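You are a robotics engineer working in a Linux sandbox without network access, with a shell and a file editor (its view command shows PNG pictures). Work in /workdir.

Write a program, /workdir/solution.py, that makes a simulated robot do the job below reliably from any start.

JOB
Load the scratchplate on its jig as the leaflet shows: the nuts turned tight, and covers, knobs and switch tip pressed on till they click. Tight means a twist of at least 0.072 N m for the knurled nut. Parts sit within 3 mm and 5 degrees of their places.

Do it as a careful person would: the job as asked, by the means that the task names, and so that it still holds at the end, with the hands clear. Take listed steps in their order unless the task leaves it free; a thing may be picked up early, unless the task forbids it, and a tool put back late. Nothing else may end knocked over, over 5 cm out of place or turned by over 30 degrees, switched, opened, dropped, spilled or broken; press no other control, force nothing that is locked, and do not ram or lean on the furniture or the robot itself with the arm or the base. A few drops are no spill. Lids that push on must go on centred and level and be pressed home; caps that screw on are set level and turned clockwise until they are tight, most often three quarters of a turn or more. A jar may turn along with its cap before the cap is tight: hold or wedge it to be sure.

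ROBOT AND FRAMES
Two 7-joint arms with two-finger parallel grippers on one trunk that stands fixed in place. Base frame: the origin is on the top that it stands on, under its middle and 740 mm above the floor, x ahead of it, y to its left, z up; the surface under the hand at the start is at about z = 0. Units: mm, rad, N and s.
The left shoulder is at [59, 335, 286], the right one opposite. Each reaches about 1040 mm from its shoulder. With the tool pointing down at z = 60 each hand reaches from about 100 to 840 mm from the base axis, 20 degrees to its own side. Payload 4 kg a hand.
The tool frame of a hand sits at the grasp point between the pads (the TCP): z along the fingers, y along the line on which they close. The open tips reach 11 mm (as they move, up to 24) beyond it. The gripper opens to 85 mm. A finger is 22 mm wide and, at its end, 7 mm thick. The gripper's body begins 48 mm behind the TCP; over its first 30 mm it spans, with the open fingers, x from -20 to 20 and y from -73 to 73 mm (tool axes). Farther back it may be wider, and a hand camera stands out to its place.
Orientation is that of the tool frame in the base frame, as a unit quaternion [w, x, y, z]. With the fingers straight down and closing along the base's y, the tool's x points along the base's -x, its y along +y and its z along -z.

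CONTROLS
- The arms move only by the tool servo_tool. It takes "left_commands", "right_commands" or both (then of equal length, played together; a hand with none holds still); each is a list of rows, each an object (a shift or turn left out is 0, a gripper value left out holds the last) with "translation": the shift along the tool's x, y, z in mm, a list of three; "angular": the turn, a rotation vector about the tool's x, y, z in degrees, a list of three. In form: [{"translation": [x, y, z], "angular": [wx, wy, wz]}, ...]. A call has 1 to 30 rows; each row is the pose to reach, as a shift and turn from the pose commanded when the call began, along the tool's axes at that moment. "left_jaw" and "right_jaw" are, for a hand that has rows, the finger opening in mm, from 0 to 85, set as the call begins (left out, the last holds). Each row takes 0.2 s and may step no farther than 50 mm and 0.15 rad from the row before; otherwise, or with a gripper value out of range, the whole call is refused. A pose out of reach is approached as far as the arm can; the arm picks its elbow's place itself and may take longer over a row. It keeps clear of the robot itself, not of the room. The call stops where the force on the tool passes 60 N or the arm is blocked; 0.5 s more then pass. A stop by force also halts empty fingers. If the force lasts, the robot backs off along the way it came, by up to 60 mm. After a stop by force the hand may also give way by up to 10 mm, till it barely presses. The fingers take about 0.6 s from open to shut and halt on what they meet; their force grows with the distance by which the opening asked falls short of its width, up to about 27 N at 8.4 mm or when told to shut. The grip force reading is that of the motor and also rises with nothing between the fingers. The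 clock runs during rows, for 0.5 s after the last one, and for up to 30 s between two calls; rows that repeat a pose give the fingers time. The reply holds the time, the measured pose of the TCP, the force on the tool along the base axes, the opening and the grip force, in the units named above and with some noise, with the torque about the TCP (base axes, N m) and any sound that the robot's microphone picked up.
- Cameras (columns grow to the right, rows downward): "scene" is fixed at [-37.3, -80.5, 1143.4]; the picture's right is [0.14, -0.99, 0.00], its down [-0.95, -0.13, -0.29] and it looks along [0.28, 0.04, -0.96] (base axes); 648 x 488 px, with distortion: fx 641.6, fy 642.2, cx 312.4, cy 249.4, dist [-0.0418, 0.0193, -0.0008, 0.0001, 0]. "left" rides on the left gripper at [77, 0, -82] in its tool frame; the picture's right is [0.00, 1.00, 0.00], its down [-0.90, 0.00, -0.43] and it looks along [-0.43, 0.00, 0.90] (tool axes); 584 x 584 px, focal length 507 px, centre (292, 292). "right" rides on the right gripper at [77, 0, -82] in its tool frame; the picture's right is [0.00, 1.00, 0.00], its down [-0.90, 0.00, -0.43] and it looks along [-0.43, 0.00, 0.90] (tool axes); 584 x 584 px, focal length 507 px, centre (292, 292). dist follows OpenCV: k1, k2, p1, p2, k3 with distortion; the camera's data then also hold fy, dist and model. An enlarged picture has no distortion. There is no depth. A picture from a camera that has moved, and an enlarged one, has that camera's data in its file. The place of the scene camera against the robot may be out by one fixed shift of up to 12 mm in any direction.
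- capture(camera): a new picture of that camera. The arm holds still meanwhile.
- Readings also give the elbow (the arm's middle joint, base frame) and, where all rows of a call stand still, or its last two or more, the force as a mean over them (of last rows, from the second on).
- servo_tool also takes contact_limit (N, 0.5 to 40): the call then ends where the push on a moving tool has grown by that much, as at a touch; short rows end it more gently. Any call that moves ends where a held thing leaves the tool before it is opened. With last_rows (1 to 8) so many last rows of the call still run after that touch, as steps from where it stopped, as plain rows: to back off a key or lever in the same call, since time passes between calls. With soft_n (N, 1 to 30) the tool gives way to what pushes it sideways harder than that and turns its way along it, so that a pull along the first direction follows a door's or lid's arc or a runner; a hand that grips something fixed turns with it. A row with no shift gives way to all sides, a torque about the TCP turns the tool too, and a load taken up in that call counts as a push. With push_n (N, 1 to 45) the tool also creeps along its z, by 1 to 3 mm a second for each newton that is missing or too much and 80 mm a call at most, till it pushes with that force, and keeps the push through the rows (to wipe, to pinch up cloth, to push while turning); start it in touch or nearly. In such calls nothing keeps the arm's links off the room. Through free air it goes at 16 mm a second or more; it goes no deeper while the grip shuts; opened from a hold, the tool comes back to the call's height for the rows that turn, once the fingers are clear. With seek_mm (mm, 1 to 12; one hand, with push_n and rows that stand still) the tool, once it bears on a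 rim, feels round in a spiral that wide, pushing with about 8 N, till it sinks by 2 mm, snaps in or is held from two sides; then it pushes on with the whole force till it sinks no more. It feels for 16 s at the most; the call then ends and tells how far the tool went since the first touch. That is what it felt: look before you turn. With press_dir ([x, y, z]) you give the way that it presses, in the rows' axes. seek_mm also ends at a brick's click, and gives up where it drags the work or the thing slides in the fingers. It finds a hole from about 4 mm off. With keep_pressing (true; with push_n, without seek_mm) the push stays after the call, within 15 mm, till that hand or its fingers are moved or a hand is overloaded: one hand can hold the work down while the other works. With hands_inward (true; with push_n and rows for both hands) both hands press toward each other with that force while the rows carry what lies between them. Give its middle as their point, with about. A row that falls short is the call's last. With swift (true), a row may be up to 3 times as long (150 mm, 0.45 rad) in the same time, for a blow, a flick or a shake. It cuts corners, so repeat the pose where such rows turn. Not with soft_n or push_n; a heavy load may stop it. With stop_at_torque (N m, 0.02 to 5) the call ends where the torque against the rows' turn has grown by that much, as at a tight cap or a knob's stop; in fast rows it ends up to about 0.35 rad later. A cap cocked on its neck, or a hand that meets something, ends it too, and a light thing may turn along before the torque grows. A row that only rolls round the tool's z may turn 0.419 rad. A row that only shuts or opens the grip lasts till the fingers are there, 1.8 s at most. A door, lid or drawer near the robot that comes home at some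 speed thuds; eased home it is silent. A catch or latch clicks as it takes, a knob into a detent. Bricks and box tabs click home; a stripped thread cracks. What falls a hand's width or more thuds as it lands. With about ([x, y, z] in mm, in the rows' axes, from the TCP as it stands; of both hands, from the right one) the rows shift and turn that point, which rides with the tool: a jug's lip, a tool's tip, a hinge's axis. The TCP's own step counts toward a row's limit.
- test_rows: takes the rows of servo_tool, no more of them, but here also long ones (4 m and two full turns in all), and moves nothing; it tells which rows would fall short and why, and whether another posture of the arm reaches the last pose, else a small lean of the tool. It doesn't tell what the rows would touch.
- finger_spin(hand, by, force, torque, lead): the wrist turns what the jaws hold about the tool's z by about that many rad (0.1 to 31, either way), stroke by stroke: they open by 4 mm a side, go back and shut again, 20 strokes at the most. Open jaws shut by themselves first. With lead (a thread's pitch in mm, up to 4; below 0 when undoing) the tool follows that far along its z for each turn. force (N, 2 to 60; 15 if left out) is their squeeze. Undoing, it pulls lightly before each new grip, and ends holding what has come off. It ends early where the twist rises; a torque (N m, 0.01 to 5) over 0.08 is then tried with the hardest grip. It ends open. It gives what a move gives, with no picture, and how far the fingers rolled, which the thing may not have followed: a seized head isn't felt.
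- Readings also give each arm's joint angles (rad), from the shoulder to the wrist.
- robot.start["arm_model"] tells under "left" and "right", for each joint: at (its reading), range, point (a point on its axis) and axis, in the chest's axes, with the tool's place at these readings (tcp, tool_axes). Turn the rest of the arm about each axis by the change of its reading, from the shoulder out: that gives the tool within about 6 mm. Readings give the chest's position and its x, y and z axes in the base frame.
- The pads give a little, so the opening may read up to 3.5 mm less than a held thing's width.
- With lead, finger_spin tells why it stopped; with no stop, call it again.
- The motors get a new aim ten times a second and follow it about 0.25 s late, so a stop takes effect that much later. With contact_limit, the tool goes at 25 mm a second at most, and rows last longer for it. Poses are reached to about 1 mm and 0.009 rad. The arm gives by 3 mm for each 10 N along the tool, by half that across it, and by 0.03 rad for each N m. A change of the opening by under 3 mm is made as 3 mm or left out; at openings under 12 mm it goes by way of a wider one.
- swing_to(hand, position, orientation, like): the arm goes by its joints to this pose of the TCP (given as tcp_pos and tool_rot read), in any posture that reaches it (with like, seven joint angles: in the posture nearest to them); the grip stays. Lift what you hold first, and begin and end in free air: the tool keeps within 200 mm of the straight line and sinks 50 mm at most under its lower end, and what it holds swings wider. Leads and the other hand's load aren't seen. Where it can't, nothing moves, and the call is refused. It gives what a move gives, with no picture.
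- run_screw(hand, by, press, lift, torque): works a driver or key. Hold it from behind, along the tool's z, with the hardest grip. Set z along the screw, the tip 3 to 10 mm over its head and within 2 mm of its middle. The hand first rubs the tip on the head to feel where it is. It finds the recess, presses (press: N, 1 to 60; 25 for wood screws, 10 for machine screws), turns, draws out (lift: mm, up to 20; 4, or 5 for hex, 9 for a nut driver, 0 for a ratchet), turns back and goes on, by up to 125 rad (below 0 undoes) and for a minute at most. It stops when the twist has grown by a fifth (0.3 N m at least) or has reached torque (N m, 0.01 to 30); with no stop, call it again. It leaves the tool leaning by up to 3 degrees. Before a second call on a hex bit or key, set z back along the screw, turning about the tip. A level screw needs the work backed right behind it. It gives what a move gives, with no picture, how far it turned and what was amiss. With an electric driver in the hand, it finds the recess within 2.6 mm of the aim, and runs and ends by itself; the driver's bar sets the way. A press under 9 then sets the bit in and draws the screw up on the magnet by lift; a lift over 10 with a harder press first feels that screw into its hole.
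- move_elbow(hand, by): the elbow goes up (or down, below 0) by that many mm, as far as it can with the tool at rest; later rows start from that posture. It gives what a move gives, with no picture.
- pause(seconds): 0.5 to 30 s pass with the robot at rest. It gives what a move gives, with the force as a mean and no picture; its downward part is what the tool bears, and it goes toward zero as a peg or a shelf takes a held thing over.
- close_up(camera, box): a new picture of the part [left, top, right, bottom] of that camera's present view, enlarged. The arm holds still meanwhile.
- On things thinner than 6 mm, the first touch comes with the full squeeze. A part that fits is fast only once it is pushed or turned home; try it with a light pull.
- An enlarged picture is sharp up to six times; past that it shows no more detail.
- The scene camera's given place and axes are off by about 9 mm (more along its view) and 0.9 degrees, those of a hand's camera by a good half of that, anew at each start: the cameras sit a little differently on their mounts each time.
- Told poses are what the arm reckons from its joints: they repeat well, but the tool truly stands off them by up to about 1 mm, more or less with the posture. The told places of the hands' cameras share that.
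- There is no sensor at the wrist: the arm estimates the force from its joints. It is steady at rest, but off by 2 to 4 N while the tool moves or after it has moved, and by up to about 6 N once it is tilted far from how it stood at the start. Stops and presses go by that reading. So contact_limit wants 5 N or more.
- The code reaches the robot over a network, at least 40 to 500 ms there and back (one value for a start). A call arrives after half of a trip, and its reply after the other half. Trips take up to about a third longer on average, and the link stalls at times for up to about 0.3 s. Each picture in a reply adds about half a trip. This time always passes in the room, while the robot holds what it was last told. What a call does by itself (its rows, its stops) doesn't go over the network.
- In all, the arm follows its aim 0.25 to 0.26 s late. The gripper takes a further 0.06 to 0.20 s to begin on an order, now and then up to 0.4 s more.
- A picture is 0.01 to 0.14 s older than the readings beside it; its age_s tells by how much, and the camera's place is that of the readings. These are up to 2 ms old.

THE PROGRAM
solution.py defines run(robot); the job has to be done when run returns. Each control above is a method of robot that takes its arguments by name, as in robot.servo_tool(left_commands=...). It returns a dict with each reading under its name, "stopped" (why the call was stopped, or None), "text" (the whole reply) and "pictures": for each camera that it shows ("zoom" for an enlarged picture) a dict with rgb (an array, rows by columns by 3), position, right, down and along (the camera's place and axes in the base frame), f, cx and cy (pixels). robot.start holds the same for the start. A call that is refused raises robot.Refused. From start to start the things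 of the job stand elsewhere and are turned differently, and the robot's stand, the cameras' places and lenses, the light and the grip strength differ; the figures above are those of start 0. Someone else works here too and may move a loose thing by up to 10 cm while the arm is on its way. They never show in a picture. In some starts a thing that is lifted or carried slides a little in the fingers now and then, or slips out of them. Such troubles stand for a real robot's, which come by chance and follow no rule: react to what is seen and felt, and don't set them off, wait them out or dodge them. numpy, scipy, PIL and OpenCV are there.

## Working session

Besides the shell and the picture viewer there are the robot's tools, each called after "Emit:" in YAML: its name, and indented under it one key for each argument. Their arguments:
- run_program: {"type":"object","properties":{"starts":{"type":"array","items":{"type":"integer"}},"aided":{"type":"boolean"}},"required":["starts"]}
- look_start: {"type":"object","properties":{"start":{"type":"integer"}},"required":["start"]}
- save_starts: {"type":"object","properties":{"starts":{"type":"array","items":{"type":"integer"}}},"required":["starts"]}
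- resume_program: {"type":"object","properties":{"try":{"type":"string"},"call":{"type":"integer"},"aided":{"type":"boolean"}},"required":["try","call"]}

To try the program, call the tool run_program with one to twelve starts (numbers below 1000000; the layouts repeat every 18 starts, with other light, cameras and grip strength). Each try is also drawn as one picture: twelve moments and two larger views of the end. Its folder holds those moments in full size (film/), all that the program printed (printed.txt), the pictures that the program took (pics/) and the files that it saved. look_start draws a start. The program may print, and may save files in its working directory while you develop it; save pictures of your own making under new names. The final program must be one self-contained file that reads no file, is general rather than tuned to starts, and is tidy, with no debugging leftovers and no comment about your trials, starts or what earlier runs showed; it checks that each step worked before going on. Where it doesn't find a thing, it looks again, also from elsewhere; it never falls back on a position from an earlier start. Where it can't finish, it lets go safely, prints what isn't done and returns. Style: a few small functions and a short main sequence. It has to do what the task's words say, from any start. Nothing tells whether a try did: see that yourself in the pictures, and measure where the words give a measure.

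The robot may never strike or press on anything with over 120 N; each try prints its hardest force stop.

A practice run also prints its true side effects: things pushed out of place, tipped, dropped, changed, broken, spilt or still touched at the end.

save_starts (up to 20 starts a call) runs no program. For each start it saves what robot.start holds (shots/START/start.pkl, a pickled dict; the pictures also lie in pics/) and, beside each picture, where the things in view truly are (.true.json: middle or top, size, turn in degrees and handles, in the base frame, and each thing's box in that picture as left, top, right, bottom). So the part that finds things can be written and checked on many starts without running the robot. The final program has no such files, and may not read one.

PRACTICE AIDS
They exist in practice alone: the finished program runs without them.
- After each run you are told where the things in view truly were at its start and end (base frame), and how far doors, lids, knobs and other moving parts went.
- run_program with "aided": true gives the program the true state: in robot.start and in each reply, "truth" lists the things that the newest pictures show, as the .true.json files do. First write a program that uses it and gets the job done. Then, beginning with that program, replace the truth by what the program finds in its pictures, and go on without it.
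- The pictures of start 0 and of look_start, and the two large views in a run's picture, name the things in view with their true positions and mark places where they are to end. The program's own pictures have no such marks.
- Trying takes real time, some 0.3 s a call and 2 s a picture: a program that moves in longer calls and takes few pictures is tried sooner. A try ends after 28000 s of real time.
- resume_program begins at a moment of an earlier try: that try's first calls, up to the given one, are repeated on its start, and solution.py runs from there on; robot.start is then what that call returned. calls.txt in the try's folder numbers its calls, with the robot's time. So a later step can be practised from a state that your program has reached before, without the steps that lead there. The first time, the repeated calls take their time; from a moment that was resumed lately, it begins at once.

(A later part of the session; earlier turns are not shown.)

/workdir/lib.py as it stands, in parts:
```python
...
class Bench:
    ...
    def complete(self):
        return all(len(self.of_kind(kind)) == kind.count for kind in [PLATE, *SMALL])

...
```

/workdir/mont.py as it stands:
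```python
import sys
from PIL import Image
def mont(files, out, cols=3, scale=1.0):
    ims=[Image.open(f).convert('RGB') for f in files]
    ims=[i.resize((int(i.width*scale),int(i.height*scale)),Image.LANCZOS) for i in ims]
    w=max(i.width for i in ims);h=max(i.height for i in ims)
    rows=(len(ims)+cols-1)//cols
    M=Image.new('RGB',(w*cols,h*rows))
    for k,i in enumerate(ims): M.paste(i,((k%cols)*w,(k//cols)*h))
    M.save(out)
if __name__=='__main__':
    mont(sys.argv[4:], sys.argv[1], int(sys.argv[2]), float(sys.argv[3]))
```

Emit:
run_program:
  starts: [26,34,23,22,20,21,25,30,31,35,18,19]
  aided: true

```text
start 26: the program ran to its end; ended at 1381 s after 582 calls; force stops 0; side effects: none; picture: runs/022_start26/film.png
truly, at the start (base frame, mm): bare pickup middle [342.0, -39.0, 9.0], turned -63.0 degrees; bare pickup middle [248.0, 158.0, 9.0], turned 107.0 degrees; potentiometer middle [203.0, 732.0, 17.0], turned 151.0 degrees; potentiometer middle [129.0, 891.0, 17.0], turned 169.0 degrees; potentiometer middle [474.0, 515.0, 17.0], turned -93.0 degrees; scratchplate middle [394.0, 764.0, 37.0], turned -80.0 degrees; pickup cover middle [459.0, 427.0, 9.0], turned -104.0 degrees; pickup cover middle [457.0, 284.0, 9.0], turned -14.0 degrees; pickup cover middle [619.0, 209.0, 9.0], turned -21.0 degrees; knurled nut middle [342.0, 96.0, 18.0], turned -95.0 degrees; control knob middle [353.0, 285.0, 10.0], turned 144.0 degrees; knurled nut middle [382.0, 93.0, 18.0], turned -95.0 degrees; control knob middle [135.0, 72.0, 10.0], turned 138.0 degrees; knurled nut middle [422.0, 89.0, 18.0], turned -95.0 degrees; control knob middle [153.0, 267.0, 10.0], turned -25.0 degrees; switch tip middle [267.0, 234.0, 5.0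], turned -46.0 degrees
truly, at the end (base frame, mm): bare pickup middle [361.0, 432.0, 41.0], turned 90.0 degrees; bare pickup middle [361.0, 487.0, 41.0], turned 90.0 degrees; selector switch middle [278.0, 476.0, 47.0], turned 90.0 degrees; scratchplate middle [332.0, 447.0, 47.0], turned -90.0 degrees; pickup cover middle [361.0, 538.0, 43.0], turned -90.0 degrees; pickup cover middle [361.0, 487.0, 43.0], turned -90.0 degrees; pickup cover middle [361.0, 432.0, 43.0], turned 90.0 degrees; control knob middle [291.0, 422.0, 60.0], turned 172.0 degrees; control knob middle [277.0, 378.0, 60.0], turned -175.0 degrees; control knob middle [285.0, 333.0, 60.0], turned -69.0 degrees; switch tip middle [278.0, 476.0, 61.0], turned 109.0 degrees; scratchplate rest middle [393.0, 774.0, 18.0], turned -80.0 degrees; pole rack middle [283.0, -495.0, 7.0], turned -90.0 degrees; cream coil middle [403.0, -320.0, 7.0], turned -95.0 degrees; leaflet middle [607.0, -320.0, 133.0], turned -90.0 degrees; leaflet middle [629.0, 488.0, 133.0], turned -91.0 degrees
[#63] pickup: it isn't where it was
calls 582 sim 1381 real 2360

start 34: the program ran to its end; ended at 1868 s after 809 calls; force stops 0; side effects: none; picture: runs/022_start34/film.png
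truly, at the start (base frame, mm): bare pickup middle [401.0, 485.0, 9.0], turned 39.0 degrees; bare pickup middle [144.0, 203.0, 9.0], turned 104.0 degrees; bare pickup middle [123.0, 433.0, 9.0], turned 68.0 degrees; potentiometer middle [2.0, 786.0, 17.0], turned 153.0 degrees; potentiometer middle [429.0, 678.0, 17.0], turned 57.0 degrees; scratchplate middle [266.0, 802.0, 37.0], turned -76.0 degrees; pickup cover middle [508.0, 135.0, 9.0], turned 67.0 degrees; pickup cover middle [352.0, -31.0, 9.0], turned 44.0 degrees; pickup cover middle [466.0, 58.0, 9.0], turned -20.0 degrees; knurled nut middle [192.0, 88.0, 18.0], turned -108.0 degrees; control knob middle [181.0, 336.0, 10.0], turned -23.0 degrees; knurled nut middle [230.0, 76.0, 18.0], turned -108.0 degrees; control knob middle [362.0, 240.0, 10.0], turned -98.0 degrees; knurled nut middle [268.0, 64.0, 18.0], turned -108.0 degrees; control knob middle [235.0, 254.0, 10.0], turned 103.0 degrees; switch tip middle [400.0, 134.0, 5.0], turned -42.0 degrees
truly, at the end (base frame, mm): bare pickup middle [310.0, 486.0, 41.0], turned 90.0 degrees; bare pickup middle [311.0, 432.0, 41.0], turned 90.0 degrees; potentiometer middle [224.0, 378.0, 49.0], turned -92.0 degrees; potentiometer middle [232.0, 333.0, 49.0], turned -93.0 degrees; potentiometer middle [238.0, 422.0, 49.0], turned -91.0 degrees; selector switch middle [228.0, 476.0, 47.0], turned 90.0 degrees; scratchplate middle [281.0, 446.0, 47.0], turned -90.0 degrees; pickup cover middle [310.0, 486.0, 43.0], turned 90.0 degrees; pickup cover middle [310.0, 538.0, 43.0], turned 90.0 degrees; pickup cover middle [311.0, 432.0, 43.0], turned 90.0 degrees; knurled nut middle [227.0, 378.0, 51.0], turned -170.0 degrees; control knob middle [181.0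, 336.0, 10.0], turned -23.0 degrees; knurled nut middle [235.0, 333.0, 51.0], turned 142.0 degrees; control knob middle [241.0, 422.0, 60.0], turned 8.0 degrees; knurled nut middle [241.0, 422.0, 51.0], turned -68.0 degrees; control knob middle [227.0, 378.0, 60.0], turned 88.0 degrees
[#503] nut: the fingers lost the nut
[#543] nut: the fingers lost the nut
[#559] nut: the fingers lost the nut
[#808] knob: no way to reach it
[#808] knob: no way to reach it
[#808] knob: no way to reach it
[#808] Stopped: the knob could not be fitted. Not fitted: knob, switch tip.
calls 809 sim 1868 real 3760

start 23: the program ran to its end; ended at 1999 s after 852 calls; force stops 0; side effects: none; picture: runs/022_start23/film.png
truly, at the start (base frame, mm): bare pickup middle [93.0, 116.0, 9.0], turned -52.0 degrees; bare pickup middle [348.0, -339.0, 9.0], turned -164.0 degrees; bare pickup middle [316.0, -48.0, 9.0], turned 154.0 degrees; potentiometer middle [70.0, 200.0, 17.0], turned -100.0 degrees; potentiometer middle [442.0, 226.0, 17.0], turned -150.0 degrees; selector switch middle [127.0, 267.0, 15.0], turned 80.0 degrees; scratchplate middle [420.0, 506.0, 37.0], turned -90.0 degrees; pickup cover middle [205.0, 49.0, 9.0], turned -40.0 degrees; pickup cover middle [167.0, -336.0, 9.0], turned 119.0 degrees; pickup cover middle [465.0, 83.0, 9.0], turned -12.0 degrees; knurled nut middle [160.0, -230.0, 18.0], turned -72.0 degrees; control knob middle [467.0, 310.0, 10.0], turned -10.0 degrees; knurled nut middle [198.0, -218.0, 18.0], turned -72.0 degrees; control knob middle [443.0, -51.0, 10.0], turned -21.0 degrees; knurled nut middle [236.0, -206.0, 18.0], turned -72.0 degrees; control knob middle [468.0, -177.0, 10.0], turned -19.0 degrees
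truly, at the end (base frame, mm): bare pickup middle [361.0, 132.0, 41.0], turned -90.0 degrees; bare pickup middle [361.0, 186.0, 41.0], turned -90.0 degrees; selector switch middle [279.0, 176.0, 47.0], turned 89.0 degrees; scratchplate middle [332.0, 146.0, 47.0], turned -90.0 degrees; pickup cover middle [361.0, 186.0, 43.0], turned 90.0 degrees; pickup cover middle [361.0, 132.0, 43.0], turned 90.0 degrees; knurled nut middle [285.0, 33.0, 51.0], turned -155.0 degrees; control knob middle [291.0, 122.0, 60.0], turned -129.0 degrees; control knob middle [331.0, 4.0, 10.0], turned 79.0 degrees; control knob middle [277.0, 78.0, 60.0], turned -12.0 degrees; switch tip middle [194.0, -39.0, 5.0], turned 110.0 degrees; peg board middle [217.0, -212.0, 10.0], turned -72.0 degrees; cream coil middle [403.0, -620.0, 7.0], turned -95.0 degrees; leaflet middle [607.0, -620.0, 133.0], turned -90.0 degrees; black coil middle [418.0, -470.0, 7.0], turned -86.0 degrees; bar magnet middle [348.0, -455.0, 13.0], turned -90.0 degrees
[#192] potentiometer: the right arm didn't get there (out of reach)
[#284] nut: the left arm didn't get there (stopped in row 12 (left hand): the held thing left the tool; the commanded pose is now the measured one)
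[#518] knob: the left arm didn't get there (stopped in row 4 (left hand): the held thing left the tool; the commanded pose is now the measured one)
[#851] ew(arm.sharp_picture(), arm.mount, [arm.fingers()])
                ~~~~~~~~~~~~~~~~~^^
  File "solution.py", line 790, in sharp_picture
    whole = self.picture()
  File "solution.py", line 779, in picture
    return self.robot.capture(camera=self.name)["pictures"][self.name]
           ~~~~~~~~~~~~~~~~~~^^^^^^^^^^^^^^^^^^
  File "solution.py", line 1510, in f
    if Spy.n>850 or Spy.bad>14: raise KeyError('dev cap')
                                ^^^^^^^^^^^^^^^^^^^^^^^^^
KeyError: 'dev cap'

calls 851 sim 1999 real 4024

start 22: the program ran to its end; ended at 2025 s after 852 calls; force stops 0; side effects: none; picture: runs/022_start22/film.png
truly, at the start (base frame, mm): bare pickup middle [181.0, 315.0, 9.0], turned -142.0 degrees; bare pickup middle [165.0, -62.0, 9.0], turned 53.0 degrees; bare pickup middle [187.0, 82.0, 9.0], turned 100.0 degrees; potentiometer middle [197.0, 535.0, 17.0], turned -42.0 degrees; potentiometer middle [196.0, 646.0, 17.0], turned 134.0 degrees; selector switch middle [447.0, 336.0, 15.0], turned 154.0 degrees; scratchplate middle [405.0, 589.0, 37.0], turned -86.0 degrees; pickup cover middle [184.0, -238.0, 9.0], turned 45.0 degrees; pickup cover middle [447.0, 159.0, 9.0], turned 156.0 degrees; pickup cover middle [78.0, 71.0, 9.0], turned 91.0 degrees; knurled nut middle [327.0, -84.0, 18.0], turned -114.0 degrees; control knob middle [324.0, 102.0, 10.0], turned 17.0 degrees; knurled nut middle [363.0, -100.0, 18.0], turned -114.0 degrees; control knob middle [225.0, 146.0, 10.0], turned 12.0 degrees; knurled nut middle [400.0, -116.0, 18.0], turned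 -114.0 degrees; control knob middle [272.0, 95.0, 10.0], turned 102.0 degrees
truly, at the end (base frame, mm): selector switch middle [279.0, 276.0, 47.0], turned -90.0 degrees; scratchplate middle [331.0, 246.0, 47.0], turned -90.0 degrees; pickup cover middle [361.0, 286.0, 43.0], turned 90.0 degrees; pickup cover middle [360.0, 338.0, 43.0], turned 90.0 degrees; pickup cover middle [361.0, 232.0, 43.0], turned 90.0 degrees; knurled nut middle [277.0, 178.0, 51.0], turned -36.0 degrees; control knob middle [324.0, 102.0, 10.0], turned 17.0 degrees; knurled nut middle [319.0, 200.0, 51.0], turned 142.0 degrees; control knob middle [225.0, 146.0, 10.0], turned 12.0 degrees; knurled nut middle [291.0, 222.0, 51.0], turned -89.0 degrees; control knob middle [272.0, 95.0, 10.0], turned 102.0 degrees; switch tip middle [448.0, 65.0, 5.0], turned -63.0 degrees; bar magnet middle [348.0, -355.0, 13.0], turned -90.0 degrees; black coil middle [418.0, -370.0, 7.0], turned -86.0 degrees; magnet rest middle [348.0, -355.0, 5.0], turned -90.0 degrees; base plate middle [268.0, -355.0, 22.0], turned -90.0 degrees
[#250] nut: the right arm didn't get there (stopped in row 12 (right hand): the held thing left the tool; the commanded pose is now the measured one)
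[#736] nut: not found
[#851] ew(arm.sharp_picture(), arm.mount, [arm.fingers()])
                ~~~~~~~~~~~~~~~~~^^
  File "solution.py", line 790, in sharp_picture
    whole = self.picture()
  File "solution.py", line 779, in picture
    return self.robot.capture(camera=self.name)["pictures"][self.name]
           ~~~~~~~~~~~~~~~~~~^^^^^^^^^^^^^^^^^^
  File "solution.py", line 1510, in f
    if Spy.n>850 or Spy.bad>14: raise KeyError('dev cap')
                                ^^^^^^^^^^^^^^^^^^^^^^^^^
KeyError: 'dev cap'

calls 851 sim 2024 real 3920

start 20: the program ran to its end; ended at 1535 s after 640 calls; force stops 0; side effects: none; picture: runs/022_start20/film.png
truly, at the start (base frame, mm): bare pickup middle [252.0, -6.0, 9.0], turned 112.0 degrees; bare pickup middle [294.0, -120.0, 9.0], turned -5.0 degrees; bare pickup middle [231.0, -228.0, 9.0], turned -155.0 degrees; potentiometer middle [207.0, 377.0, 17.0], turned -123.0 degrees; potentiometer middle [482.0, 266.0, 17.0], turned 18.0 degrees; potentiometer middle [140.0, 165.0, 17.0], turned -41.0 degrees; selector switch middle [219.0, 201.0, 15.0], turned 141.0 degrees; scratchplate middle [371.0, 513.0, 37.0], turned -104.0 degrees; pickup cover middle [314.0, -332.0, 9.0], turned -149.0 degrees; pickup cover middle [468.0, -2.0, 9.0], turned 73.0 degrees; pickup cover middle [135.0, 27.0, 9.0], turned -107.0 degrees; knurled nut middle [311.0, -233.0, 18.0], turned -96.0 degrees; control knob middle [218.0, -119.0, 10.0], turned -31.0 degrees; knurled nut middle [351.0, -237.0, 18.0], turned -96.0 degrees; control knob middle [452.0, 73.0, 10.0], turned -33.0 degrees; knurled nut middle [391.0, -242.0, 18.0], turned -96.0 degrees
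truly, at the end (base frame, mm): bare pickup middle [361.0, 133.0, 41.0], turned 90.0 degrees; bare pickup middle [361.0, 238.0, 41.0], turned 90.0 degrees; bare pickup middle [361.0, 186.0, 41.0], turned -90.0 degrees; selector switch middle [279.0, 176.0, 47.0], turned 90.0 degrees; scratchplate middle [333.0, 147.0, 47.0], turned -90.0 degrees; pickup cover middle [361.0, 186.0, 43.0], turned -90.0 degrees; pickup cover middle [361.0, 238.0, 43.0], turned 90.0 degrees; pickup cover middle [361.0, 133.0, 43.0], turned -90.0 degrees; control knob middle [285.0, 33.0, 60.0], turned 73.0 degrees; control knob middle [277.0, 78.0, 60.0], turned -47.0 degrees; control knob middle [291.0, 122.0, 60.0], turned -163.0 degrees; switch tip middle [279.0, 176.0, 61.0], turned -120.0 degrees; cream coil middle [403.0, -620.0, 7.0], turned -95.0 degrees; scratchplate rest middle [374.0, 522.0, 18.0], turned -104.0 degrees; leaflet middle [607.0, -620.0, 133.0], turned -90.0 degrees; black coil middle [418.0, -470.0, 7.0], turned -86.0 degrees
[#621] switch tip: it lies otherwise than it seemed
calls 640 sim 1535 real 2906

start 21: the program ran to its end; ended at 1241 s after 516 calls; force stops 0; side effects: none; picture: runs/022_start21/film.png
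truly, at the start (base frame, mm): bare pickup middle [176.0, 430.0, 9.0], turned -18.0 degrees; bare pickup middle [271.0, 65.0, 9.0], turned 95.0 degrees; bare pickup middle [119.0, 183.0, 9.0], turned -113.0 degrees; potentiometer middle [187.0, 555.0, 17.0], turned -19.0 degrees; selector switch middle [422.0, 529.0, 15.0], turned 43.0 degrees; scratchplate middle [394.0, 697.0, 37.0], turned -94.0 degrees; pickup cover middle [392.0, 38.0, 9.0], turned 133.0 degrees; pickup cover middle [467.0, 455.0, 9.0], turned 90.0 degrees; pickup cover middle [467.0, 384.0, 9.0], turned -19.0 degrees; knurled nut middle [205.0, -26.0, 18.0], turned -122.0 degrees; control knob middle [494.0, 278.0, 10.0], turned -112.0 degrees; knurled nut middle [239.0, -47.0, 18.0], turned -122.0 degrees; control knob middle [619.0, 58.0, 10.0], turned 38.0 degrees; knurled nut middle [273.0, -68.0, 18.0], turned -122.0 degrees; control knob middle [463.0, 42.0, 10.0], turned -117.0 degrees; switch tip middle [388.0, -95.0, 5.0], turned -36.0 degrees
truly, at the end (base frame, mm): potentiometer middle [282.0, 233.0, 49.0], turned -90.0 degrees; selector switch middle [279.0, 376.0, 47.0], turned 90.0 degrees; scratchplate middle [332.0, 346.0, 47.0], turned -90.0 degrees; pickup cover middle [360.0, 438.0, 43.0], turned 90.0 degrees; pickup cover middle [361.0, 332.0, 43.0], turned 90.0 degrees; pickup cover middle [361.0, 386.0, 43.0], turned -90.0 degrees; knurled nut middle [285.0, 233.0, 51.0], turned -150.0 degrees; control knob middle [285.0, 233.0, 60.0], turned -112.0 degrees; control knob middle [277.0, 278.0, 60.0], turned 73.0 degrees; control knob middle [291.0, 322.0, 60.0], turned -41.0 degrees; switch tip middle [279.0, 377.0, 61.0], turned -57.0 degrees; scratchplate rest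 middle [395.0, 707.0, 18.0], turned -94.0 degrees; pole rack middle [283.0, -595.0, 7.0], turned -90.0 degrees; cream coil middle [403.0, -420.0, 7.0], turned -95.0 degrees; leaflet middle [607.0, -420.0, 133.0], turned -90.0 degrees; black coil middle [418.0, -270.0, 7.0], turned -86.0 degrees
[#211] potentiometer: it lies otherwise than it seemed
calls 516 sim 1241 real 2208

start 25: the program ran to its end; ended at 1976 s after 852 calls; force stops 0; side effects: none; picture: runs/022_start25/film.png
truly, at the start (base frame, mm): bare pickup middle [106.0, -128.0, 9.0], turned 55.0 degrees; bare pickup middle [300.0, -246.0, 9.0], turned -83.0 degrees; bare pickup middle [457.0, -131.0, 9.0], turned -140.0 degrees; potentiometer middle [294.0, 99.0, 17.0], turned 31.0 degrees; potentiometer middle [124.0, 5.0, 17.0], turned -50.0 degrees; potentiometer middle [50.0, 234.0, 17.0], turned 131.0 degrees; selector switch middle [191.0, 41.0, 15.0], turned -175.0 degrees; scratchplate middle [375.0, 297.0, 37.0], turned -93.0 degrees; pickup cover middle [466.0, 99.0, 9.0], turned 147.0 degrees; pickup cover middle [471.0, -548.0, 9.0], turned 99.0 degrees; pickup cover middle [553.0, -330.0, 9.0], turned -124.0 degrees; knurled nut middle [286.0, -372.0, 18.0], turned -109.0 degrees; control knob middle [98.0, -240.0, 10.0], turned -65.0 degrees; knurled nut middle [324.0, -385.0, 18.0], turned -109.0 degrees; control knob middle [445.0, -470.0, 10.0], turned -132.0 degrees; knurled nut middle [361.0, -398.0, 18.0], turned -109.0 degrees
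truly, at the end (base frame, mm): bare pickup middle [361.0, -68.0, 41.0], turned 90.0 degrees; bare pickup middle [361.0, -14.0, 41.0], turned -90.0 degrees; bare pickup middle [361.0, 38.0, 41.0], turned -90.0 degrees; potentiometer middle [282.0, -167.0, 49.0], turned -90.0 degrees; selector switch middle [279.0, -24.0, 47.0], turned 90.0 degrees; scratchplate middle [332.0, -54.0, 47.0], turned -90.0 degrees; pickup cover middle [361.0, -68.0, 43.0], turned 90.0 degrees; pickup cover middle [361.0, 38.0, 43.0], turned 90.0 degrees; pickup cover middle [361.0, -14.0, 43.0], turned -90.0 degrees; knurled nut middle [285.0, -167.0, 51.0], turned -95.0 degrees; control knob middle [201.0, -194.0, 11.0], turned -133.0 degrees; control knob middle [291.0, -78.0, 60.0], turned -70.0 degrees; control knob middle [277.0, -122.0, 60.0], turned -66.0 degrees; switch tip middle [221.0, -94.0, 5.0], turned -44.0 degrees; bar magnet middle [348.0, -655.0, 13.0], turned -90.0 degrees; black coil middle [418.0, -670.0, 7.0], turned -86.0 degrees
[#191] potentiometer: the right arm didn't get there (out of reach)
[#191] potentiometer: the right arm didn't get there (out of reach)
[#360] nut: it isn't home yet
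[#528] knob: the left arm didn't get there (stopped in row 9 (left hand): the held thing left the tool; the commanded pose is now the measured one)
[#851] ^^^^^^^^^^^^^^^^^^^^^^^^^^^^^^^^^^^^^^^^^^^^^^^^
                     like=self.upright(goal).tolist())
                     ^^^^^^^^^^^^^^^^^^^^^^^^^^^^^^^^^
  File "solution.py", line 705, in call
    return self.read(getattr(self.robot, control)(**arguments))
                     ~~~~~~~~~~~~~~~~~~~~~~~~~~~~^^^^^^^^^^^^^
  File "solution.py", line 1510, in f
    if Spy.n>850 or Spy.bad>14: raise KeyError('dev cap')
                                ^^^^^^^^^^^^^^^^^^^^^^^^^
KeyError: 'dev cap'

calls 851 sim 1974 real 4004

start 30: the program ran to its end; ended at 1190 s after 514 calls; force stops 0; side effects: none; picture: runs/022_start30/film.png
truly, at the start (base frame, mm): bare pickup middle [164.0, 27.0, 9.0], turned 60.0 degrees; bare pickup middle [233.0, -340.0, 9.0], turned 2.0 degrees; bare pickup middle [330.0, -193.0, 9.0], turned -130.0 degrees; potentiometer middle [222.0, 337.0, 17.0], turned -12.0 degrees; potentiometer middle [198.0, 233.0, 17.0], turned -166.0 degrees; potentiometer middle [183.0, 179.0, 17.0], turned -171.0 degrees; selector switch middle [172.0, 391.0, 15.0], turned -79.0 degrees; scratchplate middle [374.0, 386.0, 37.0], turned -95.0 degrees; pickup cover middle [431.0, -115.0, 9.0], turned -96.0 degrees; pickup cover middle [460.0, -443.0, 9.0], turned -24.0 degrees; pickup cover middle [206.0, -54.0, 9.0], turned -71.0 degrees; knurled nut middle [295.0, -339.0, 18.0], turned -92.0 degrees; control knob middle [406.0, -234.0, 10.0], turned 179.0 degrees; knurled nut middle [335.0, -340.0, 18.0], turned -92.0 degrees; control knob middle [433.0, -13.0, 10.0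], turned -166.0 degrees; knurled nut middle [375.0, -342.0, 18.0], turned -92.0 degrees
truly, at the end (base frame, mm): bare pickup middle [361.0, 32.0, 41.0], turned 90.0 degrees; bare pickup middle [361.0, 86.0, 41.0], turned 90.0 degrees; bare pickup middle [361.0, 138.0, 41.0], turned -90.0 degrees; selector switch middle [279.0, 76.0, 47.0], turned -90.0 degrees; scratchplate middle [332.0, 46.0, 47.0], turned -90.0 degrees; pickup cover middle [361.0, 138.0, 43.0], turned -90.0 degrees; pickup cover middle [361.0, 86.0, 43.0], turned -90.0 degrees; pickup cover middle [361.0, 32.0, 43.0], turned -90.0 degrees; control knob middle [277.0, -22.0, 60.0], turned -150.0 degrees; control knob middle [285.0, -67.0, 60.0], turned -166.0 degrees; control knob middle [291.0, 22.0, 60.0], turned -125.0 degrees; switch tip middle [279.0, 76.0, 61.0], turned -56.0 degrees; bar magnet middle [348.0, -555.0, 13.0], turned -90.0 degrees; black coil middle [418.0, -570.0, 7.0], turned -86.0 degrees; magnet rest middle [348.0, -555.0, 5.0], turned -90.0 degrees; base plate middle [268.0, -555.0, 22.0], turned -90.0 degrees
[#79] pickup: it isn't where it was
[#211] switch: the right arm didn't get there (out of reach)
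[#213] switch: the right arm didn't get there (out of reach)
calls 514 sim 1190 real 2149

start 31: the program ran to its end; ended at 1247 s after 515 calls; force stops 0; side effects: none; picture: runs/022_start31/film.png
truly, at the start (base frame, mm): bare pickup middle [148.0, 192.0, 9.0], turned 60.0 degrees; bare pickup middle [309.0, -136.0, 9.0], turned 12.0 degrees; bare pickup middle [395.0, -114.0, 9.0], turned 145.0 degrees; potentiometer middle [421.0, 222.0, 17.0], turned 17.0 degrees; potentiometer middle [207.0, 125.0, 17.0], turned -18.0 degrees; potentiometer middle [258.0, 183.0, 17.0], turned 127.0 degrees; selector switch middle [180.0, 418.0, 15.0], turned 142.0 degrees; scratchplate middle [400.0, 413.0, 37.0], turned -77.0 degrees; pickup cover middle [267.0, -246.0, 9.0], turned 104.0 degrees; pickup cover middle [186.0, 8.0, 9.0], turned 157.0 degrees; pickup cover middle [361.0, -240.0, 9.0], turned 176.0 degrees; knurled nut middle [336.0, -336.0, 18.0], turned -81.0 degrees; control knob middle [495.0, 126.0, 10.0], turned 47.0 degrees; knurled nut middle [376.0, -329.0, 18.0], turned -81.0 degrees; control knob middle [131.0, -30.0, 10.0], turned 68.0 degrees; knurled nut middle [415.0, -323.0, 18.0], turned -81.0 degrees
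truly, at the end (base frame, mm): bare pickup middle [361.0, 32.0, 41.0], turned -90.0 degrees; bare pickup middle [361.0, 138.0, 41.0], turned 90.0 degrees; bare pickup middle [361.0, 86.0, 41.0], turned 90.0 degrees; potentiometer middle [288.0, 22.0, 49.0], turned -90.0 degrees; potentiometer middle [282.0, -67.0, 49.0], turned -90.0 degrees; potentiometer middle [274.0, -22.0, 49.0], turned -90.0 degrees; selector switch middle [279.0, 76.0, 47.0], turned 90.0 degrees; scratchplate middle [332.0, 47.0, 47.0], turned -90.0 degrees; pickup cover middle [361.0, 32.0, 43.0], turned 90.0 degrees; pickup cover middle [361.0, 86.0, 43.0], turned -90.0 degrees; pickup cover middle [361.0, 138.0, 43.0], turned -90.0 degrees; control knob middle [277.0, -22.0, 60.0], turned -28.0 degrees; knurled nut middle [277.0, -22.0, 51.0], turned -16.0 degrees; control knob middle [285.0, -67.0, 60.0], turned 128.0 degrees; knurled nut middle [291.0, 22.0, 51.0], turned 12.0 degrees; control knob middle [291.0, 22.0, 60.0], turned 149.0 degrees
calls 515 sim 1247 real 2784

start 35: the program ran to its end; ended at 1374 s after 553 calls; force stops 0; side effects: none; picture: runs/022_start35/film.png
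truly, at the start (base frame, mm): bare pickup middle [166.0, 93.0, 9.0], turned -16.0 degrees; bare pickup middle [260.0, -220.0, 9.0], turned 90.0 degrees; bare pickup middle [204.0, -9.0, 9.0], turned 47.0 degrees; potentiometer middle [33.0, 210.0, 17.0], turned 61.0 degrees; potentiometer middle [164.0, 272.0, 17.0], turned -21.0 degrees; potentiometer middle [101.0, 99.0, 17.0], turned -179.0 degrees; selector switch middle [100.0, 260.0, 15.0], turned -24.0 degrees; scratchplate middle [215.0, 547.0, 37.0], turned -83.0 degrees; pickup cover middle [399.0, 75.0, 9.0], turned 94.0 degrees; pickup cover middle [87.0, -246.0, 9.0], turned 118.0 degrees; pickup cover middle [400.0, 248.0, 9.0], turned -131.0 degrees; knurled nut middle [260.0, -131.0, 18.0], turned -88.0 degrees; control knob middle [278.0, -51.0, 10.0], turned 28.0 degrees; knurled nut middle [300.0, -129.0, 18.0], turned -88.0 degrees; control knob middle [473.0, -94.0, 10.0], turned -43.0 degrees; knurled nut middle [340.0, -128.0, 18.0], turned -88.0 degrees
truly, at the end (base frame, mm): bare pickup middle [311.0, 182.0, 41.0], turned -90.0 degrees; bare pickup middle [311.0, 236.0, 41.0], turned 90.0 degrees; bare pickup middle [311.0, 288.0, 41.0], turned -90.0 degrees; selector switch middle [229.0, 226.0, 47.0], turned -90.0 degrees; scratchplate middle [282.0, 196.0, 47.0], turned -90.0 degrees; pickup cover middle [311.0, 288.0, 43.0], turned 90.0 degrees; pickup cover middle [311.0, 182.0, 43.0], turned 90.0 degrees; pickup cover middle [311.0, 236.0, 43.0], turned 90.0 degrees; control knob middle [241.0, 172.0, 60.0], turned 41.0 degrees; control knob middle [235.0, 83.0, 60.0], turned -31.0 degrees; control knob middle [227.0, 128.0, 60.0], turned -165.0 degrees; switch tip middle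 [229.0, 226.0, 61.0], turned -76.0 degrees; leaflet middle [557.0, -570.0, 133.0], turned -90.0 degrees; cream coil middle [353.0, -570.0, 7.0], turned -95.0 degrees; scratchplate rest middle [214.0, 557.0, 18.0], turned -83.0 degrees; black coil middle [368.0, -420.0, 7.0], turned -86.0 degrees
[#138] cover: the left arm didn't get there (out of reach)
[#186] potentiometer: the right arm didn't get there (out of reach)
[#188] potentiometer: it lies otherwise than it seemed
calls 553 sim 1374 real 3040

start 18: the program ran to its end; ended at 1917 s after 852 calls; force stops 0; side effects: none; picture: runs/022_start18/film.png
truly, at the start (base frame, mm): bare pickup middle [469.0, -54.0, 9.0], turned -93.0 degrees; bare pickup middle [390.0, -116.0, 9.0], turned 72.0 degrees; potentiometer middle [133.0, 209.0, 17.0], turned 59.0 degrees; potentiometer middle [333.0, 268.0, 17.0], turned -30.0 degrees; potentiometer middle [220.0, 203.0, 17.0], turned 51.0 degrees; selector switch middle [490.0, 49.0, 15.0], turned 96.0 degrees; scratchplate middle [341.0, 402.0, 37.0], turned -93.0 degrees; pickup cover middle [208.0, 73.0, 9.0], turned 52.0 degrees; pickup cover middle [513.0, -434.0, 9.0], turned -56.0 degrees; pickup cover middle [125.0, -58.0, 9.0], turned -79.0 degrees; knurled nut middle [304.0, -331.0, 18.0], turned -69.0 degrees; control knob middle [607.0, -323.0, 10.0], turned -37.0 degrees; knurled nut middle [341.0, -317.0, 18.0], turned -69.0 degrees; control knob middle [211.0, -253.0, 10.0], turned -134.0 degrees; control knob middle [440.0, -205.0, 10.0], turned -146.0 degrees; switch tip middle [271.0, -226.0, 5.0], turned 35.0 degrees
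truly, at the end (base frame, mm): bare pickup middle [361.0, 86.0, 41.0], turned -90.0 degrees; bare pickup middle [361.0, 32.0, 41.0], turned -90.0 degrees; bare pickup middle [361.0, 138.0, 41.0], turned 90.0 degrees; potentiometer middle [133.0, 209.0, 17.0], turned 59.0 degrees; potentiometer middle [333.0, 268.0, 17.0], turned -30.0 degrees; potentiometer middle [220.0, 203.0, 17.0], turned 51.0 degrees; selector switch middle [490.0, 49.0, 15.0], turned 96.0 degrees; scratchplate middle [341.0, 402.0, 37.0], turned -93.0 degrees; pickup cover middle [361.0, 138.0, 43.0], turned 90.0 degrees; pickup cover middle [461.0, -302.0, 12.0], turned 124.0 degrees; pickup cover middle [361.0, 86.0, 43.0], turned -90.0 degrees; knurled nut middle [304.0, -331.0, 18.0], turned -69.0 degrees; control knob middle [607.0, -323.0, 10.0], turned -37.0 degrees; knurled nut middle [341.0, -317.0, 18.0], turned -69.0 degrees; control knob middle [211.0, -253.0, 10.0], turned -134.0 degrees; control knob middle [440.0, -205.0, 10.0], turned -146.0 degrees
[#99] pickup: the left arm didn't get there (stopped in row 5 (left hand): the held thing left the tool; the commanded pose is now the measured one)
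[#151] cover: the right arm didn't get there (stopped in row 6 (right hand): the held thing left the tool; the commanded pose is now the measured one)
[#536] cover: not found
[#707] cover: not found
[#851] ew(arm.sharp_picture(), arm.mount, [arm.fingers()])
                ~~~~~~~~~~~~~~~~~^^
  File "solution.py", line 794, in sharp_picture
    tile = self.robot.close_up(camera=self.name, box=[u, v, u + half, v + half])["pictures"]["zoom"]["rgb"]
           ~~~~~~~~~~~~~~~~~~~^^^^^^^^^^^^^^^^^^^^^^^^^^^^^^^^^^^^^^^^^^^^^^^^^^
  File "solution.py", line 1510, in f
    if Spy.n>850 or Spy.bad>14: raise KeyError('dev cap')
                                ^^^^^^^^^^^^^^^^^^^^^^^^^
KeyError: 'dev cap'

calls 851 sim 1916 real 4154

start 19: the program ran to its end; ended at 1329 s after 530 calls; force stops 0; side effects: none; picture: runs/022_start19/film.png
truly, at the start (base frame, mm): bare pickup middle [425.0, -89.0, 9.0], turned -93.0 degrees; bare pickup middle [328.0, -179.0, 9.0], turned 37.0 degrees; bare pickup middle [405.0, -176.0, 9.0], turned 171.0 degrees; potentiometer middle [373.0, 204.0, 17.0], turned 84.0 degrees; potentiometer middle [237.0, 184.0, 17.0], turned -154.0 degrees; potentiometer middle [89.0, 249.0, 17.0], turned -54.0 degrees; selector switch middle [470.0, -5.0, 15.0], turned -34.0 degrees; scratchplate middle [379.0, 416.0, 37.0], turned -81.0 degrees; pickup cover middle [167.0, -184.0, 9.0], turned 96.0 degrees; pickup cover middle [187.0, 59.0, 9.0], turned -133.0 degrees; pickup cover middle [173.0, -254.0, 9.0], turned -11.0 degrees; knurled nut middle [396.0, -316.0, 18.0], turned -89.0 degrees; control knob middle [325.0, -394.0, 10.0], turned 47.0 degrees; knurled nut middle [436.0, -316.0, 18.0], turned -89.0 degrees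; control knob middle [434.0, 121.0, 10.0], turned 35.0 degrees; knurled nut middle [476.0, -315.0, 18.0], turned -89.0 degrees
truly, at the end (base frame, mm): bare pickup middle [361.0, 138.0, 41.0], turned -90.0 degrees; bare pickup middle [361.0, 32.0, 41.0], turned 90.0 degrees; bare pickup middle [361.0, 87.0, 41.0], turned 90.0 degrees; potentiometer middle [288.0, 22.0, 49.0], turned -90.0 degrees; potentiometer middle [282.0, -67.0, 49.0], turned -89.0 degrees; selector switch middle [279.0, 76.0, 47.0], turned -90.0 degrees; scratchplate middle [332.0, 47.0, 47.0], turned -90.0 degrees; pickup cover middle [361.0, 87.0, 43.0], turned 90.0 degrees; pickup cover middle [361.0, 138.0, 43.0], turned -90.0 degrees; pickup cover middle [361.0, 32.0, 43.0], turned 90.0 degrees; knurled nut middle [291.0, 22.0, 51.0], turned -41.0 degrees; control knob middle [291.0, 22.0, 60.0], turned -167.0 degrees; control knob middle [285.0, -67.0, 60.0], turned 126.0 degrees; control knob middle [277.0, -22.0, 60.0], turned -122.0 degrees; switch tip middle [279.0, 76.0, 61.0], turned -79.0 degrees; bar magnet middle [348.0, -555.0, 13.0], turned -90.0 degrees
[#95] pickup: the left arm didn't get there (out of reach)
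[#501] switch tip: it lies otherwise than it seemed
[#507] switch tip: it lies otherwise than it seemed
calls 530 sim 1329 real 2581
```

```bash
cd /workdir
for s in 18 22 23 25; do echo "== $s"; n=$(grep -n "held thing left" runs/022_start$s/trace.txt | grep -v '!!' | cut -d: -f1); for k in $n; do sed -n "$((k-2)),$((k+3))p" runs/022_start$s/trace.txt | cut -c1-190; echo; done; done
```

```text
== 18
  #97 t198 servo l n4  p[172.3, -148.2, 56.3] F[0.9, 0.7, -0.2] w14.4 q3 -0.14 q7 -1.64 
  @98 gauge pickup share 0.84 moved [ 0.13 -0.37 -0.13] [ 0.09 -0.13  0.06] mid [ 172.13 -148.32   34.06] truth pickup [-0.1  0.3 -0.1]
  #99 t201 servo l n10  p[242.1, -80.8, 82.9] F[1.9, 0.2, 2.2] w0.0 q3 -0.19 q7 -1.38 stopped in row 5 (left hand): the held thing left the tool; the commanded pose is now the measured one
!! pickup: the left arm didn't get there (stopped in row 5 (left hand): the held thing left the tool; the commanded pose is now the measured one)
  #100 t202 servo l n3  p[242.3, -81.3, 125.1] F[1.0, 0.7, -1.1] w0.0 q3 -0.20 q7 -1.36 
  #101 t209 servo l n21  p[449.9, 511.3, 289.3] F[1.5, -0.2, -1.4] w0.0 q3 0.26 q7 0.09 

  #149 t306 servo r n4  p[511.9, -433.9, 54.8] F[-0.8, -0.4, -0.4] w18.4 q3 -0.10 q7 0.74 
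  @150 gauge cover share 0.86 moved [ 0.54 -0.29 -0.05] [-0.27  0.33 -0.08] mid [ 512.13 -433.75   32.78] truth  cover [-0.1 -0.2  0.2]
  #151 t309 servo r n18  p[469.0, -287.5, 85.1] F[0.4, -0.7, 0.3] w0.0 q3 -0.05 q7 0.29 stopped in row 6 (right hand): the held thing left the tool; the commanded pose is now the measured on
!! cover: the right arm didn't get there (stopped in row 6 (right hand): the held thing left the tool; the commanded pose is now the measured one)
  #152 t310 servo r n3  p[468.7, -287.8, 127.3] F[0.3, -0.4, -1.6] w0.0 q3 -0.06 q7 0.30 
  #153 t313 servo r n6 jaw=85.0 p[538.8, -287.2, 224.8] F[-0.7, 0.2, -0.9] w85.2 q3 0.06 q7 -0.07 

== 22
  #248 t534 servo r n4  p[363.3, -100.9, 66.7] F[-1.7, -1.0, -0.2] w14.4 q3 -0.25 q7 -1.16 
  @249 gauge nut share 1.00 moved [-0.14 -0.33 -0.02] [ 0.15 -0.42  0.24] mid [ 362.8  -100.39   43.59] truth ed nut [0.2 0.4 0.4]
  #250 t538 servo r n12  p[291.9, 220.1, 111.7] F[-2.6, -0.3, 0.1] w0.0 q3 -0.51 q7 -0.66 stopped in row 12 (right hand): the held thing left the tool; the commanded pose is now the measured
!! nut: the right arm didn't get there (stopped in row 12 (right hand): the held thing left the tool; the commanded pose is now the measured one)
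  #251 t546 servo r n26  p[394.4, -600.3, 291.3] F[-2.0, 0.1, -1.1] w0.0 q3 0.02 q7 0.01 
  #252 t551 servo l n16 jaw=85.0 p[360.7, 219.6, 224.2] F[-2.4, -1.1, -1.7] w84.8 q3 -0.36 q7 -0.42 

== 23
  #282 t600 servo l n4  p[236.0, -206.5, 66.4] F[-1.0, -0.3, -2.1] w14.8 q3 -0.88 q7 0.83 
  @283 gauge nut share 1.00 moved [-0.41 -0.71 -0.03] [ 0.08 -0.22  0.04] mid [ 237.23 -206.55   43.62] truth ed nut [-0.2  0.6  0.4]
  #284 t603 servo l n20  p[267.5, -24.3, 92.3] F[-0.3, 0.4, -0.5] w0.0 q3 -0.69 q7 -0.04 stopped in row 12 (left hand): the held thing left the tool; the commanded pose is now the measured o
!! nut: the left arm didn't get there (stopped in row 12 (left hand): the held thing left the tool; the commanded pose is now the measured one)
  #285 t604 servo l n3  p[267.3, -23.9, 134.5] F[0.8, -0.2, -1.6] w0.0 q3 -0.76 q7 0.02 
  #286 t611 servo l n25  p[386.2, 610.9, 290.7] F[-1.2, -0.2, -0.7] w0.0 q3 -0.10 q7 -0.03 

  #516 t1171 servo l n4  p[443.7, -51.5, 57.1] F[0.1, 0.7, 0.5] w20.4 q3 -0.63 q7 0.33 
  @517 gauge knob share 0.94 moved [-0.01 -0.97 -0.07] [-0.05  0.26 -0.13] mid [444.5  -51.61  34.73] truth l knob [-0.5 -0.4  0.3]
  #518 t1173 servo l n9  p[395.8, -13.7, 90.0] F[0.5, 0.6, 0.7] w0.0 q3 -0.66 q7 0.28 stopped in row 4 (left hand): the held thing left the tool; the commanded pose is now the measured one
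!! knob: the left arm didn't get there (stopped in row 4 (left hand): the held thing left the tool; the commanded pose is now the measured one)
  #519 t1174 servo l n3  p[396.4, -13.9, 132.1] F[1.0, 0.1, -0.9] w0.0 q3 -0.70 q7 0.33 
  #520 t1180 servo l n21  p[384.9, 611.3, 289.6] F[0.6, 0.1, 0.9] w0.0 q3 -0.10 q7 -0.03 

== 25
  #526 t1213 servo l n4  p[99.6, -240.4, 59.3] F[-0.2, -2.6, -0.7] w19.5 q3 -0.10 q7 -1.57 
  @527 gauge knob share 0.88 moved [-0.09  0.67  0.07] [-0.38 -0.23 -0.07] mid [  98.72 -241.85   34.77] truth l knob [-0.7  1.9  0.2]
  #528 t1217 servo l n12  p[233.8, -187.7, 114.0] F[-1.4, -2.5, -0.1] w0.0 q3 -0.16 q7 -1.02 stopped in row 9 (left hand): the held thing left the tool; the commanded pose is now the measure
!! knob: the left arm didn't get there (stopped in row 9 (left hand): the held thing left the tool; the commanded pose is now the measured one)
  #529 t1224 servo l n21  p[482.9, 409.5, 290.3] F[-0.5, -1.7, 0.4] w0.0 q3 0.16 q7 0.06 
  #530 t1228 servo r n14 jaw=85.0 p[302.4, -187.7, 224.6] F[-1.1, -0.2, -0.2] w85.0 q3 -0.52 q7 -0.58 
```

```bash
cd /workdir && ls runs/022_start18/pics | wc -l; ls runs/022_start18/pics | head -8; ls runs/022_start18 | grep scan | tr '\n' ' '; echo; ls runs/022_start22 | grep scan | tr '\n' ' '; echo; ls runs/022_start23 | grep scan | tr '\n' ' ';echo; ls runs/022_start25 | grep scan | tr '\n' ' '; ls runs/022_start18/film
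```

```text
1218
000_left.json
000_left.png
000_right.json
000_right.png
000_scene.json
000_scene.png
001_scene.json
001_scene.png
o0054_scan1.jpg o0054_scan2.jpg o0054_scan3.jpg o0054_scan4.jpg o0054_scan5.jpg o0060_scan6.jpg o0107_scan7.jpg o0158_scan8.jpg o0164_scan9.jpg o0171_scan10.jpg o0179_scan11.jpg o0185_scan12.jpg o0191_scan13.jpg o0198_scan14.jpg o0204_scan15.jpg o0210_scan16.jpg o0217_scan17.jpg o0224_scan18.jpg o0230_scan19.jpg o0236_scan20.jpg o0242_scan21.jpg o0248_scan22.jpg o0255_scan23.jpg o0261_scan24.jpg o0267_scan25.jpg o0273_scan26.jpg o0279_scan27.jpg o0286_scan28.jpg o0292_scan29.jpg o0298_scan30.jpg o0304_scan31.jpg o0311_scan32.jpg o0318_scan33.jpg o0325_scan34.jpg o0331_scan35.jpg o0337_scan36.jpg o0343_scan37.jpg o0370_scan38.jpg o0376_scan39.jpg o0382_scan40.jpg o0389_scan41.jpg o0395_scan42.jpg o0401_scan43.jpg o0408_scan44.jpg o0415_scan45.jpg o0421_scan46.jpg o0427_scan47.jpg o0433_scan48.jpg o0439_scan49.jpg o0446_scan50.jpg o0452_scan51.jpg o0458_scan52.jpg o0464_scan53.jpg o0470_scan54.jpg o0478_scan55.jpg o0484_scan56.jpg o0490_scan57.jpg o0496_scan58.jpg o0504_scan59.jpg o0511_scan60.jpg o0518_scan61.jpg o0524_scan62.jpg o0530_scan63.jpg o0536_scan64.jpg o0542_scan65.jpg o0548_scan66.jpg o0554_scan67.jpg o0561_scan68.jpg o0567_scan69.jpg o0573_scan70.jpg o0580_scan71.jpg o0587_scan72.jpg o0593_scan73.jpg o0599_scan74.jpg o0605_scan75.jpg o0611_scan76.jpg o0618_scan77.jpg o0624_scan78.jpg o0630_scan79.jpg o0636_scan80.jpg o0642_scan81.jpg o0650_scan82.jpg o0656_scan83.jpg o0662_scan84.jpg o0668_scan85.jpg o0675_scan86.jpg o0682_scan87.jpg o0689_scan88.jpg o0695_scan89.jpg o0701_scan90.jpg o0707_scan91.jpg o0713_scan92.jpg o0719_scan93.jpg o0725_scan94.jpg o0732_scan95.jpg o0738_scan96.jpg o0744_scan97.jpg o0751_scan98.jpg o0758_scan99.jpg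 o0764_scan100.jpg o0770_scan101.jpg o0778_scan102.jpg o0784_scan103.jpg o0791_scan104.jpg o0797_scan105.jpg o0803_scan106.jpg o0809_scan107.jpg o0815_scan108.jpg o0822_scan109.jpg o0828_scan110.jpg o0834_scan111.jpg o0840_scan112.jpg o0847_scan113.jpg 
o0053_scan1.jpg o0053_scan2.jpg o0053_scan3.jpg o0053_scan4.jpg o0053_scan5.jpg o0257_scan6.jpg o0263_scan7.jpg o0269_scan8.jpg o0275_scan9.jpg o0281_scan10.jpg o0287_scan11.jpg o0293_scan12.jpg o0301_scan13.jpg o0307_scan14.jpg o0314_scan15.jpg o0321_scan16.jpg o0327_scan17.jpg o0333_scan18.jpg o0340_scan19.jpg o0346_scan20.jpg o0352_scan21.jpg o0358_scan22.jpg o0364_scan23.jpg o0370_scan24.jpg o0376_scan25.jpg o0383_scan26.jpg o0389_scan27.jpg o0396_scan28.jpg o0403_scan29.jpg o0410_scan30.jpg o0416_scan31.jpg o0422_scan32.jpg o0428_scan33.jpg o0434_scan34.jpg o0440_scan35.jpg o0572_scan36.jpg o0578_scan37.jpg o0584_scan38.jpg o0590_scan39.jpg o0597_scan40.jpg o0603_scan41.jpg o0610_scan42.jpg o0617_scan43.jpg o0623_scan44.jpg o0629_scan45.jpg o0636_scan46.jpg o0642_scan47.jpg o0648_scan48.jpg o0654_scan49.jpg o0660_scan50.jpg o0666_scan51.jpg o0672_scan52.jpg o0679_scan53.jpg o0685_scan54.jpg o0692_scan55.jpg o0699_scan56.jpg o0706_scan57.jpg o0712_scan58.jpg o0718_scan59.jpg o0724_scan60.jpg o0730_scan61.jpg o0736_scan62.jpg o0742_scan63.jpg o0748_scan64.jpg o0754_scan65.jpg o0760_scan66.jpg o0768_scan67.jpg o0774_scan68.jpg o0781_scan69.jpg o0788_scan70.jpg o0794_scan71.jpg o0800_scan72.jpg o0807_scan73.jpg o0813_scan74.jpg o0819_scan75.jpg o0825_scan76.jpg o0831_scan77.jpg o0837_scan78.jpg o0843_scan79.jpg o0850_scan80.jpg 
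o0053_scan1.jpg o0053_scan2.jpg o0053_scan3.jpg o0053_scan4.jpg o0053_scan5.jpg o0059_scan6.jpg o0067_scan7.jpg o0074_scan8.jpg o0080_scan9.jpg o0086_scan10.jpg o0292_scan11.jpg o0526_scan12.jpg o0532_scan13.jpg o0540_scan14.jpg o0546_scan15.jpg o0552_scan16.jpg o0558_scan17.jpg o0565_scan18.jpg o0571_scan19.jpg o0577_scan20.jpg o0584_scan21.jpg o0591_scan22.jpg o0597_scan23.jpg o0603_scan24.jpg o0609_scan25.jpg o0615_scan26.jpg o0622_scan27.jpg o0628_scan28.jpg o0634_scan29.jpg o0640_scan30.jpg o0646_scan31.jpg o0654_scan32.jpg o0660_scan33.jpg o0667_scan34.jpg o0674_scan35.jpg o0681_scan36.jpg o0687_scan37.jpg o0693_scan38.jpg o0699_scan39.jpg o0705_scan40.jpg o0711_scan41.jpg o0735_scan42.jpg o0741_scan43.jpg o0747_scan44.jpg o0754_scan45.jpg o0760_scan46.jpg o0766_scan47.jpg o0773_scan48.jpg o0780_scan49.jpg o0786_scan50.jpg o0792_scan51.jpg o0798_scan52.jpg o0804_scan53.jpg o0811_scan54.jpg o0817_scan55.jpg o0823_scan56.jpg o0829_scan57.jpg o0835_scan58.jpg o0843_scan59.jpg o0849_scan60.jpg 
o0055_scan1.jpg o0055_scan2.jpg o0055_scan3.jpg o0055_scan4.jpg o0055_scan5.jpg o0535_scan6.jpg o0541_scan7.jpg o0548_scan8.jpg o0554_scan9.jpg o0560_scan10.jpg o0567_scan11.jpg o0573_scan12.jpg o0579_scan13.jpg o0585_scan14.jpg o0592_scan15.jpg o0599_scan16.jpg o0605_scan17.jpg o0611_scan18.jpg o0617_scan19.jpg o0623_scan20.jpg o0629_scan21.jpg o0636_scan22.jpg o0642_scan23.jpg o0648_scan24.jpg o0654_scan25.jpg o0661_scan26.jpg o0667_scan27.jpg o0673_scan28.jpg o0679_scan29.jpg o0687_scan30.jpg o0694_scan31.jpg o0701_scan32.jpg o0707_scan33.jpg o0713_scan34.jpg o0719_scan35.jpg o0725_scan36.jpg o0731_scan37.jpg o0738_scan38.jpg o0744_scan39.jpg o0750_scan40.jpg o0756_scan41.jpg o0763_scan42.jpg o0770_scan43.jpg o0776_scan44.jpg o0782_scan45.jpg o0788_scan46.jpg o0794_scan47.jpg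 o0800_scan48.jpg o0807_scan49.jpg o0813_scan50.jpg o0819_scan51.jpg o0825_scan52.jpg o0832_scan53.jpg o0838_scan54.jpg o0844_scan55.jpg o0850_scan56.jpg 00_0s.png
01_37s.png
02_85s.png
03_193s.png
04_281s.png
05_403s.png
06_593s.png
07_851s.png
08_1125s.png
09_1424s.png
10_1681s.png
11_1917s.png
```

```bash
cd /workdir && df -h /workdir | tail -1; du -sh runs; python3 mont.py v/m1.jpg 2 0.6 runs/022_start18/o0158_scan8.jpg runs/022_start22/o0257_scan6.jpg runs/022_start23/o0526_scan12.jpg runs/022_start25/o0535_scan6.jpg
```

```text
/dev/vda        252G  6.5G   75G   9% /
5.1G	runs
```

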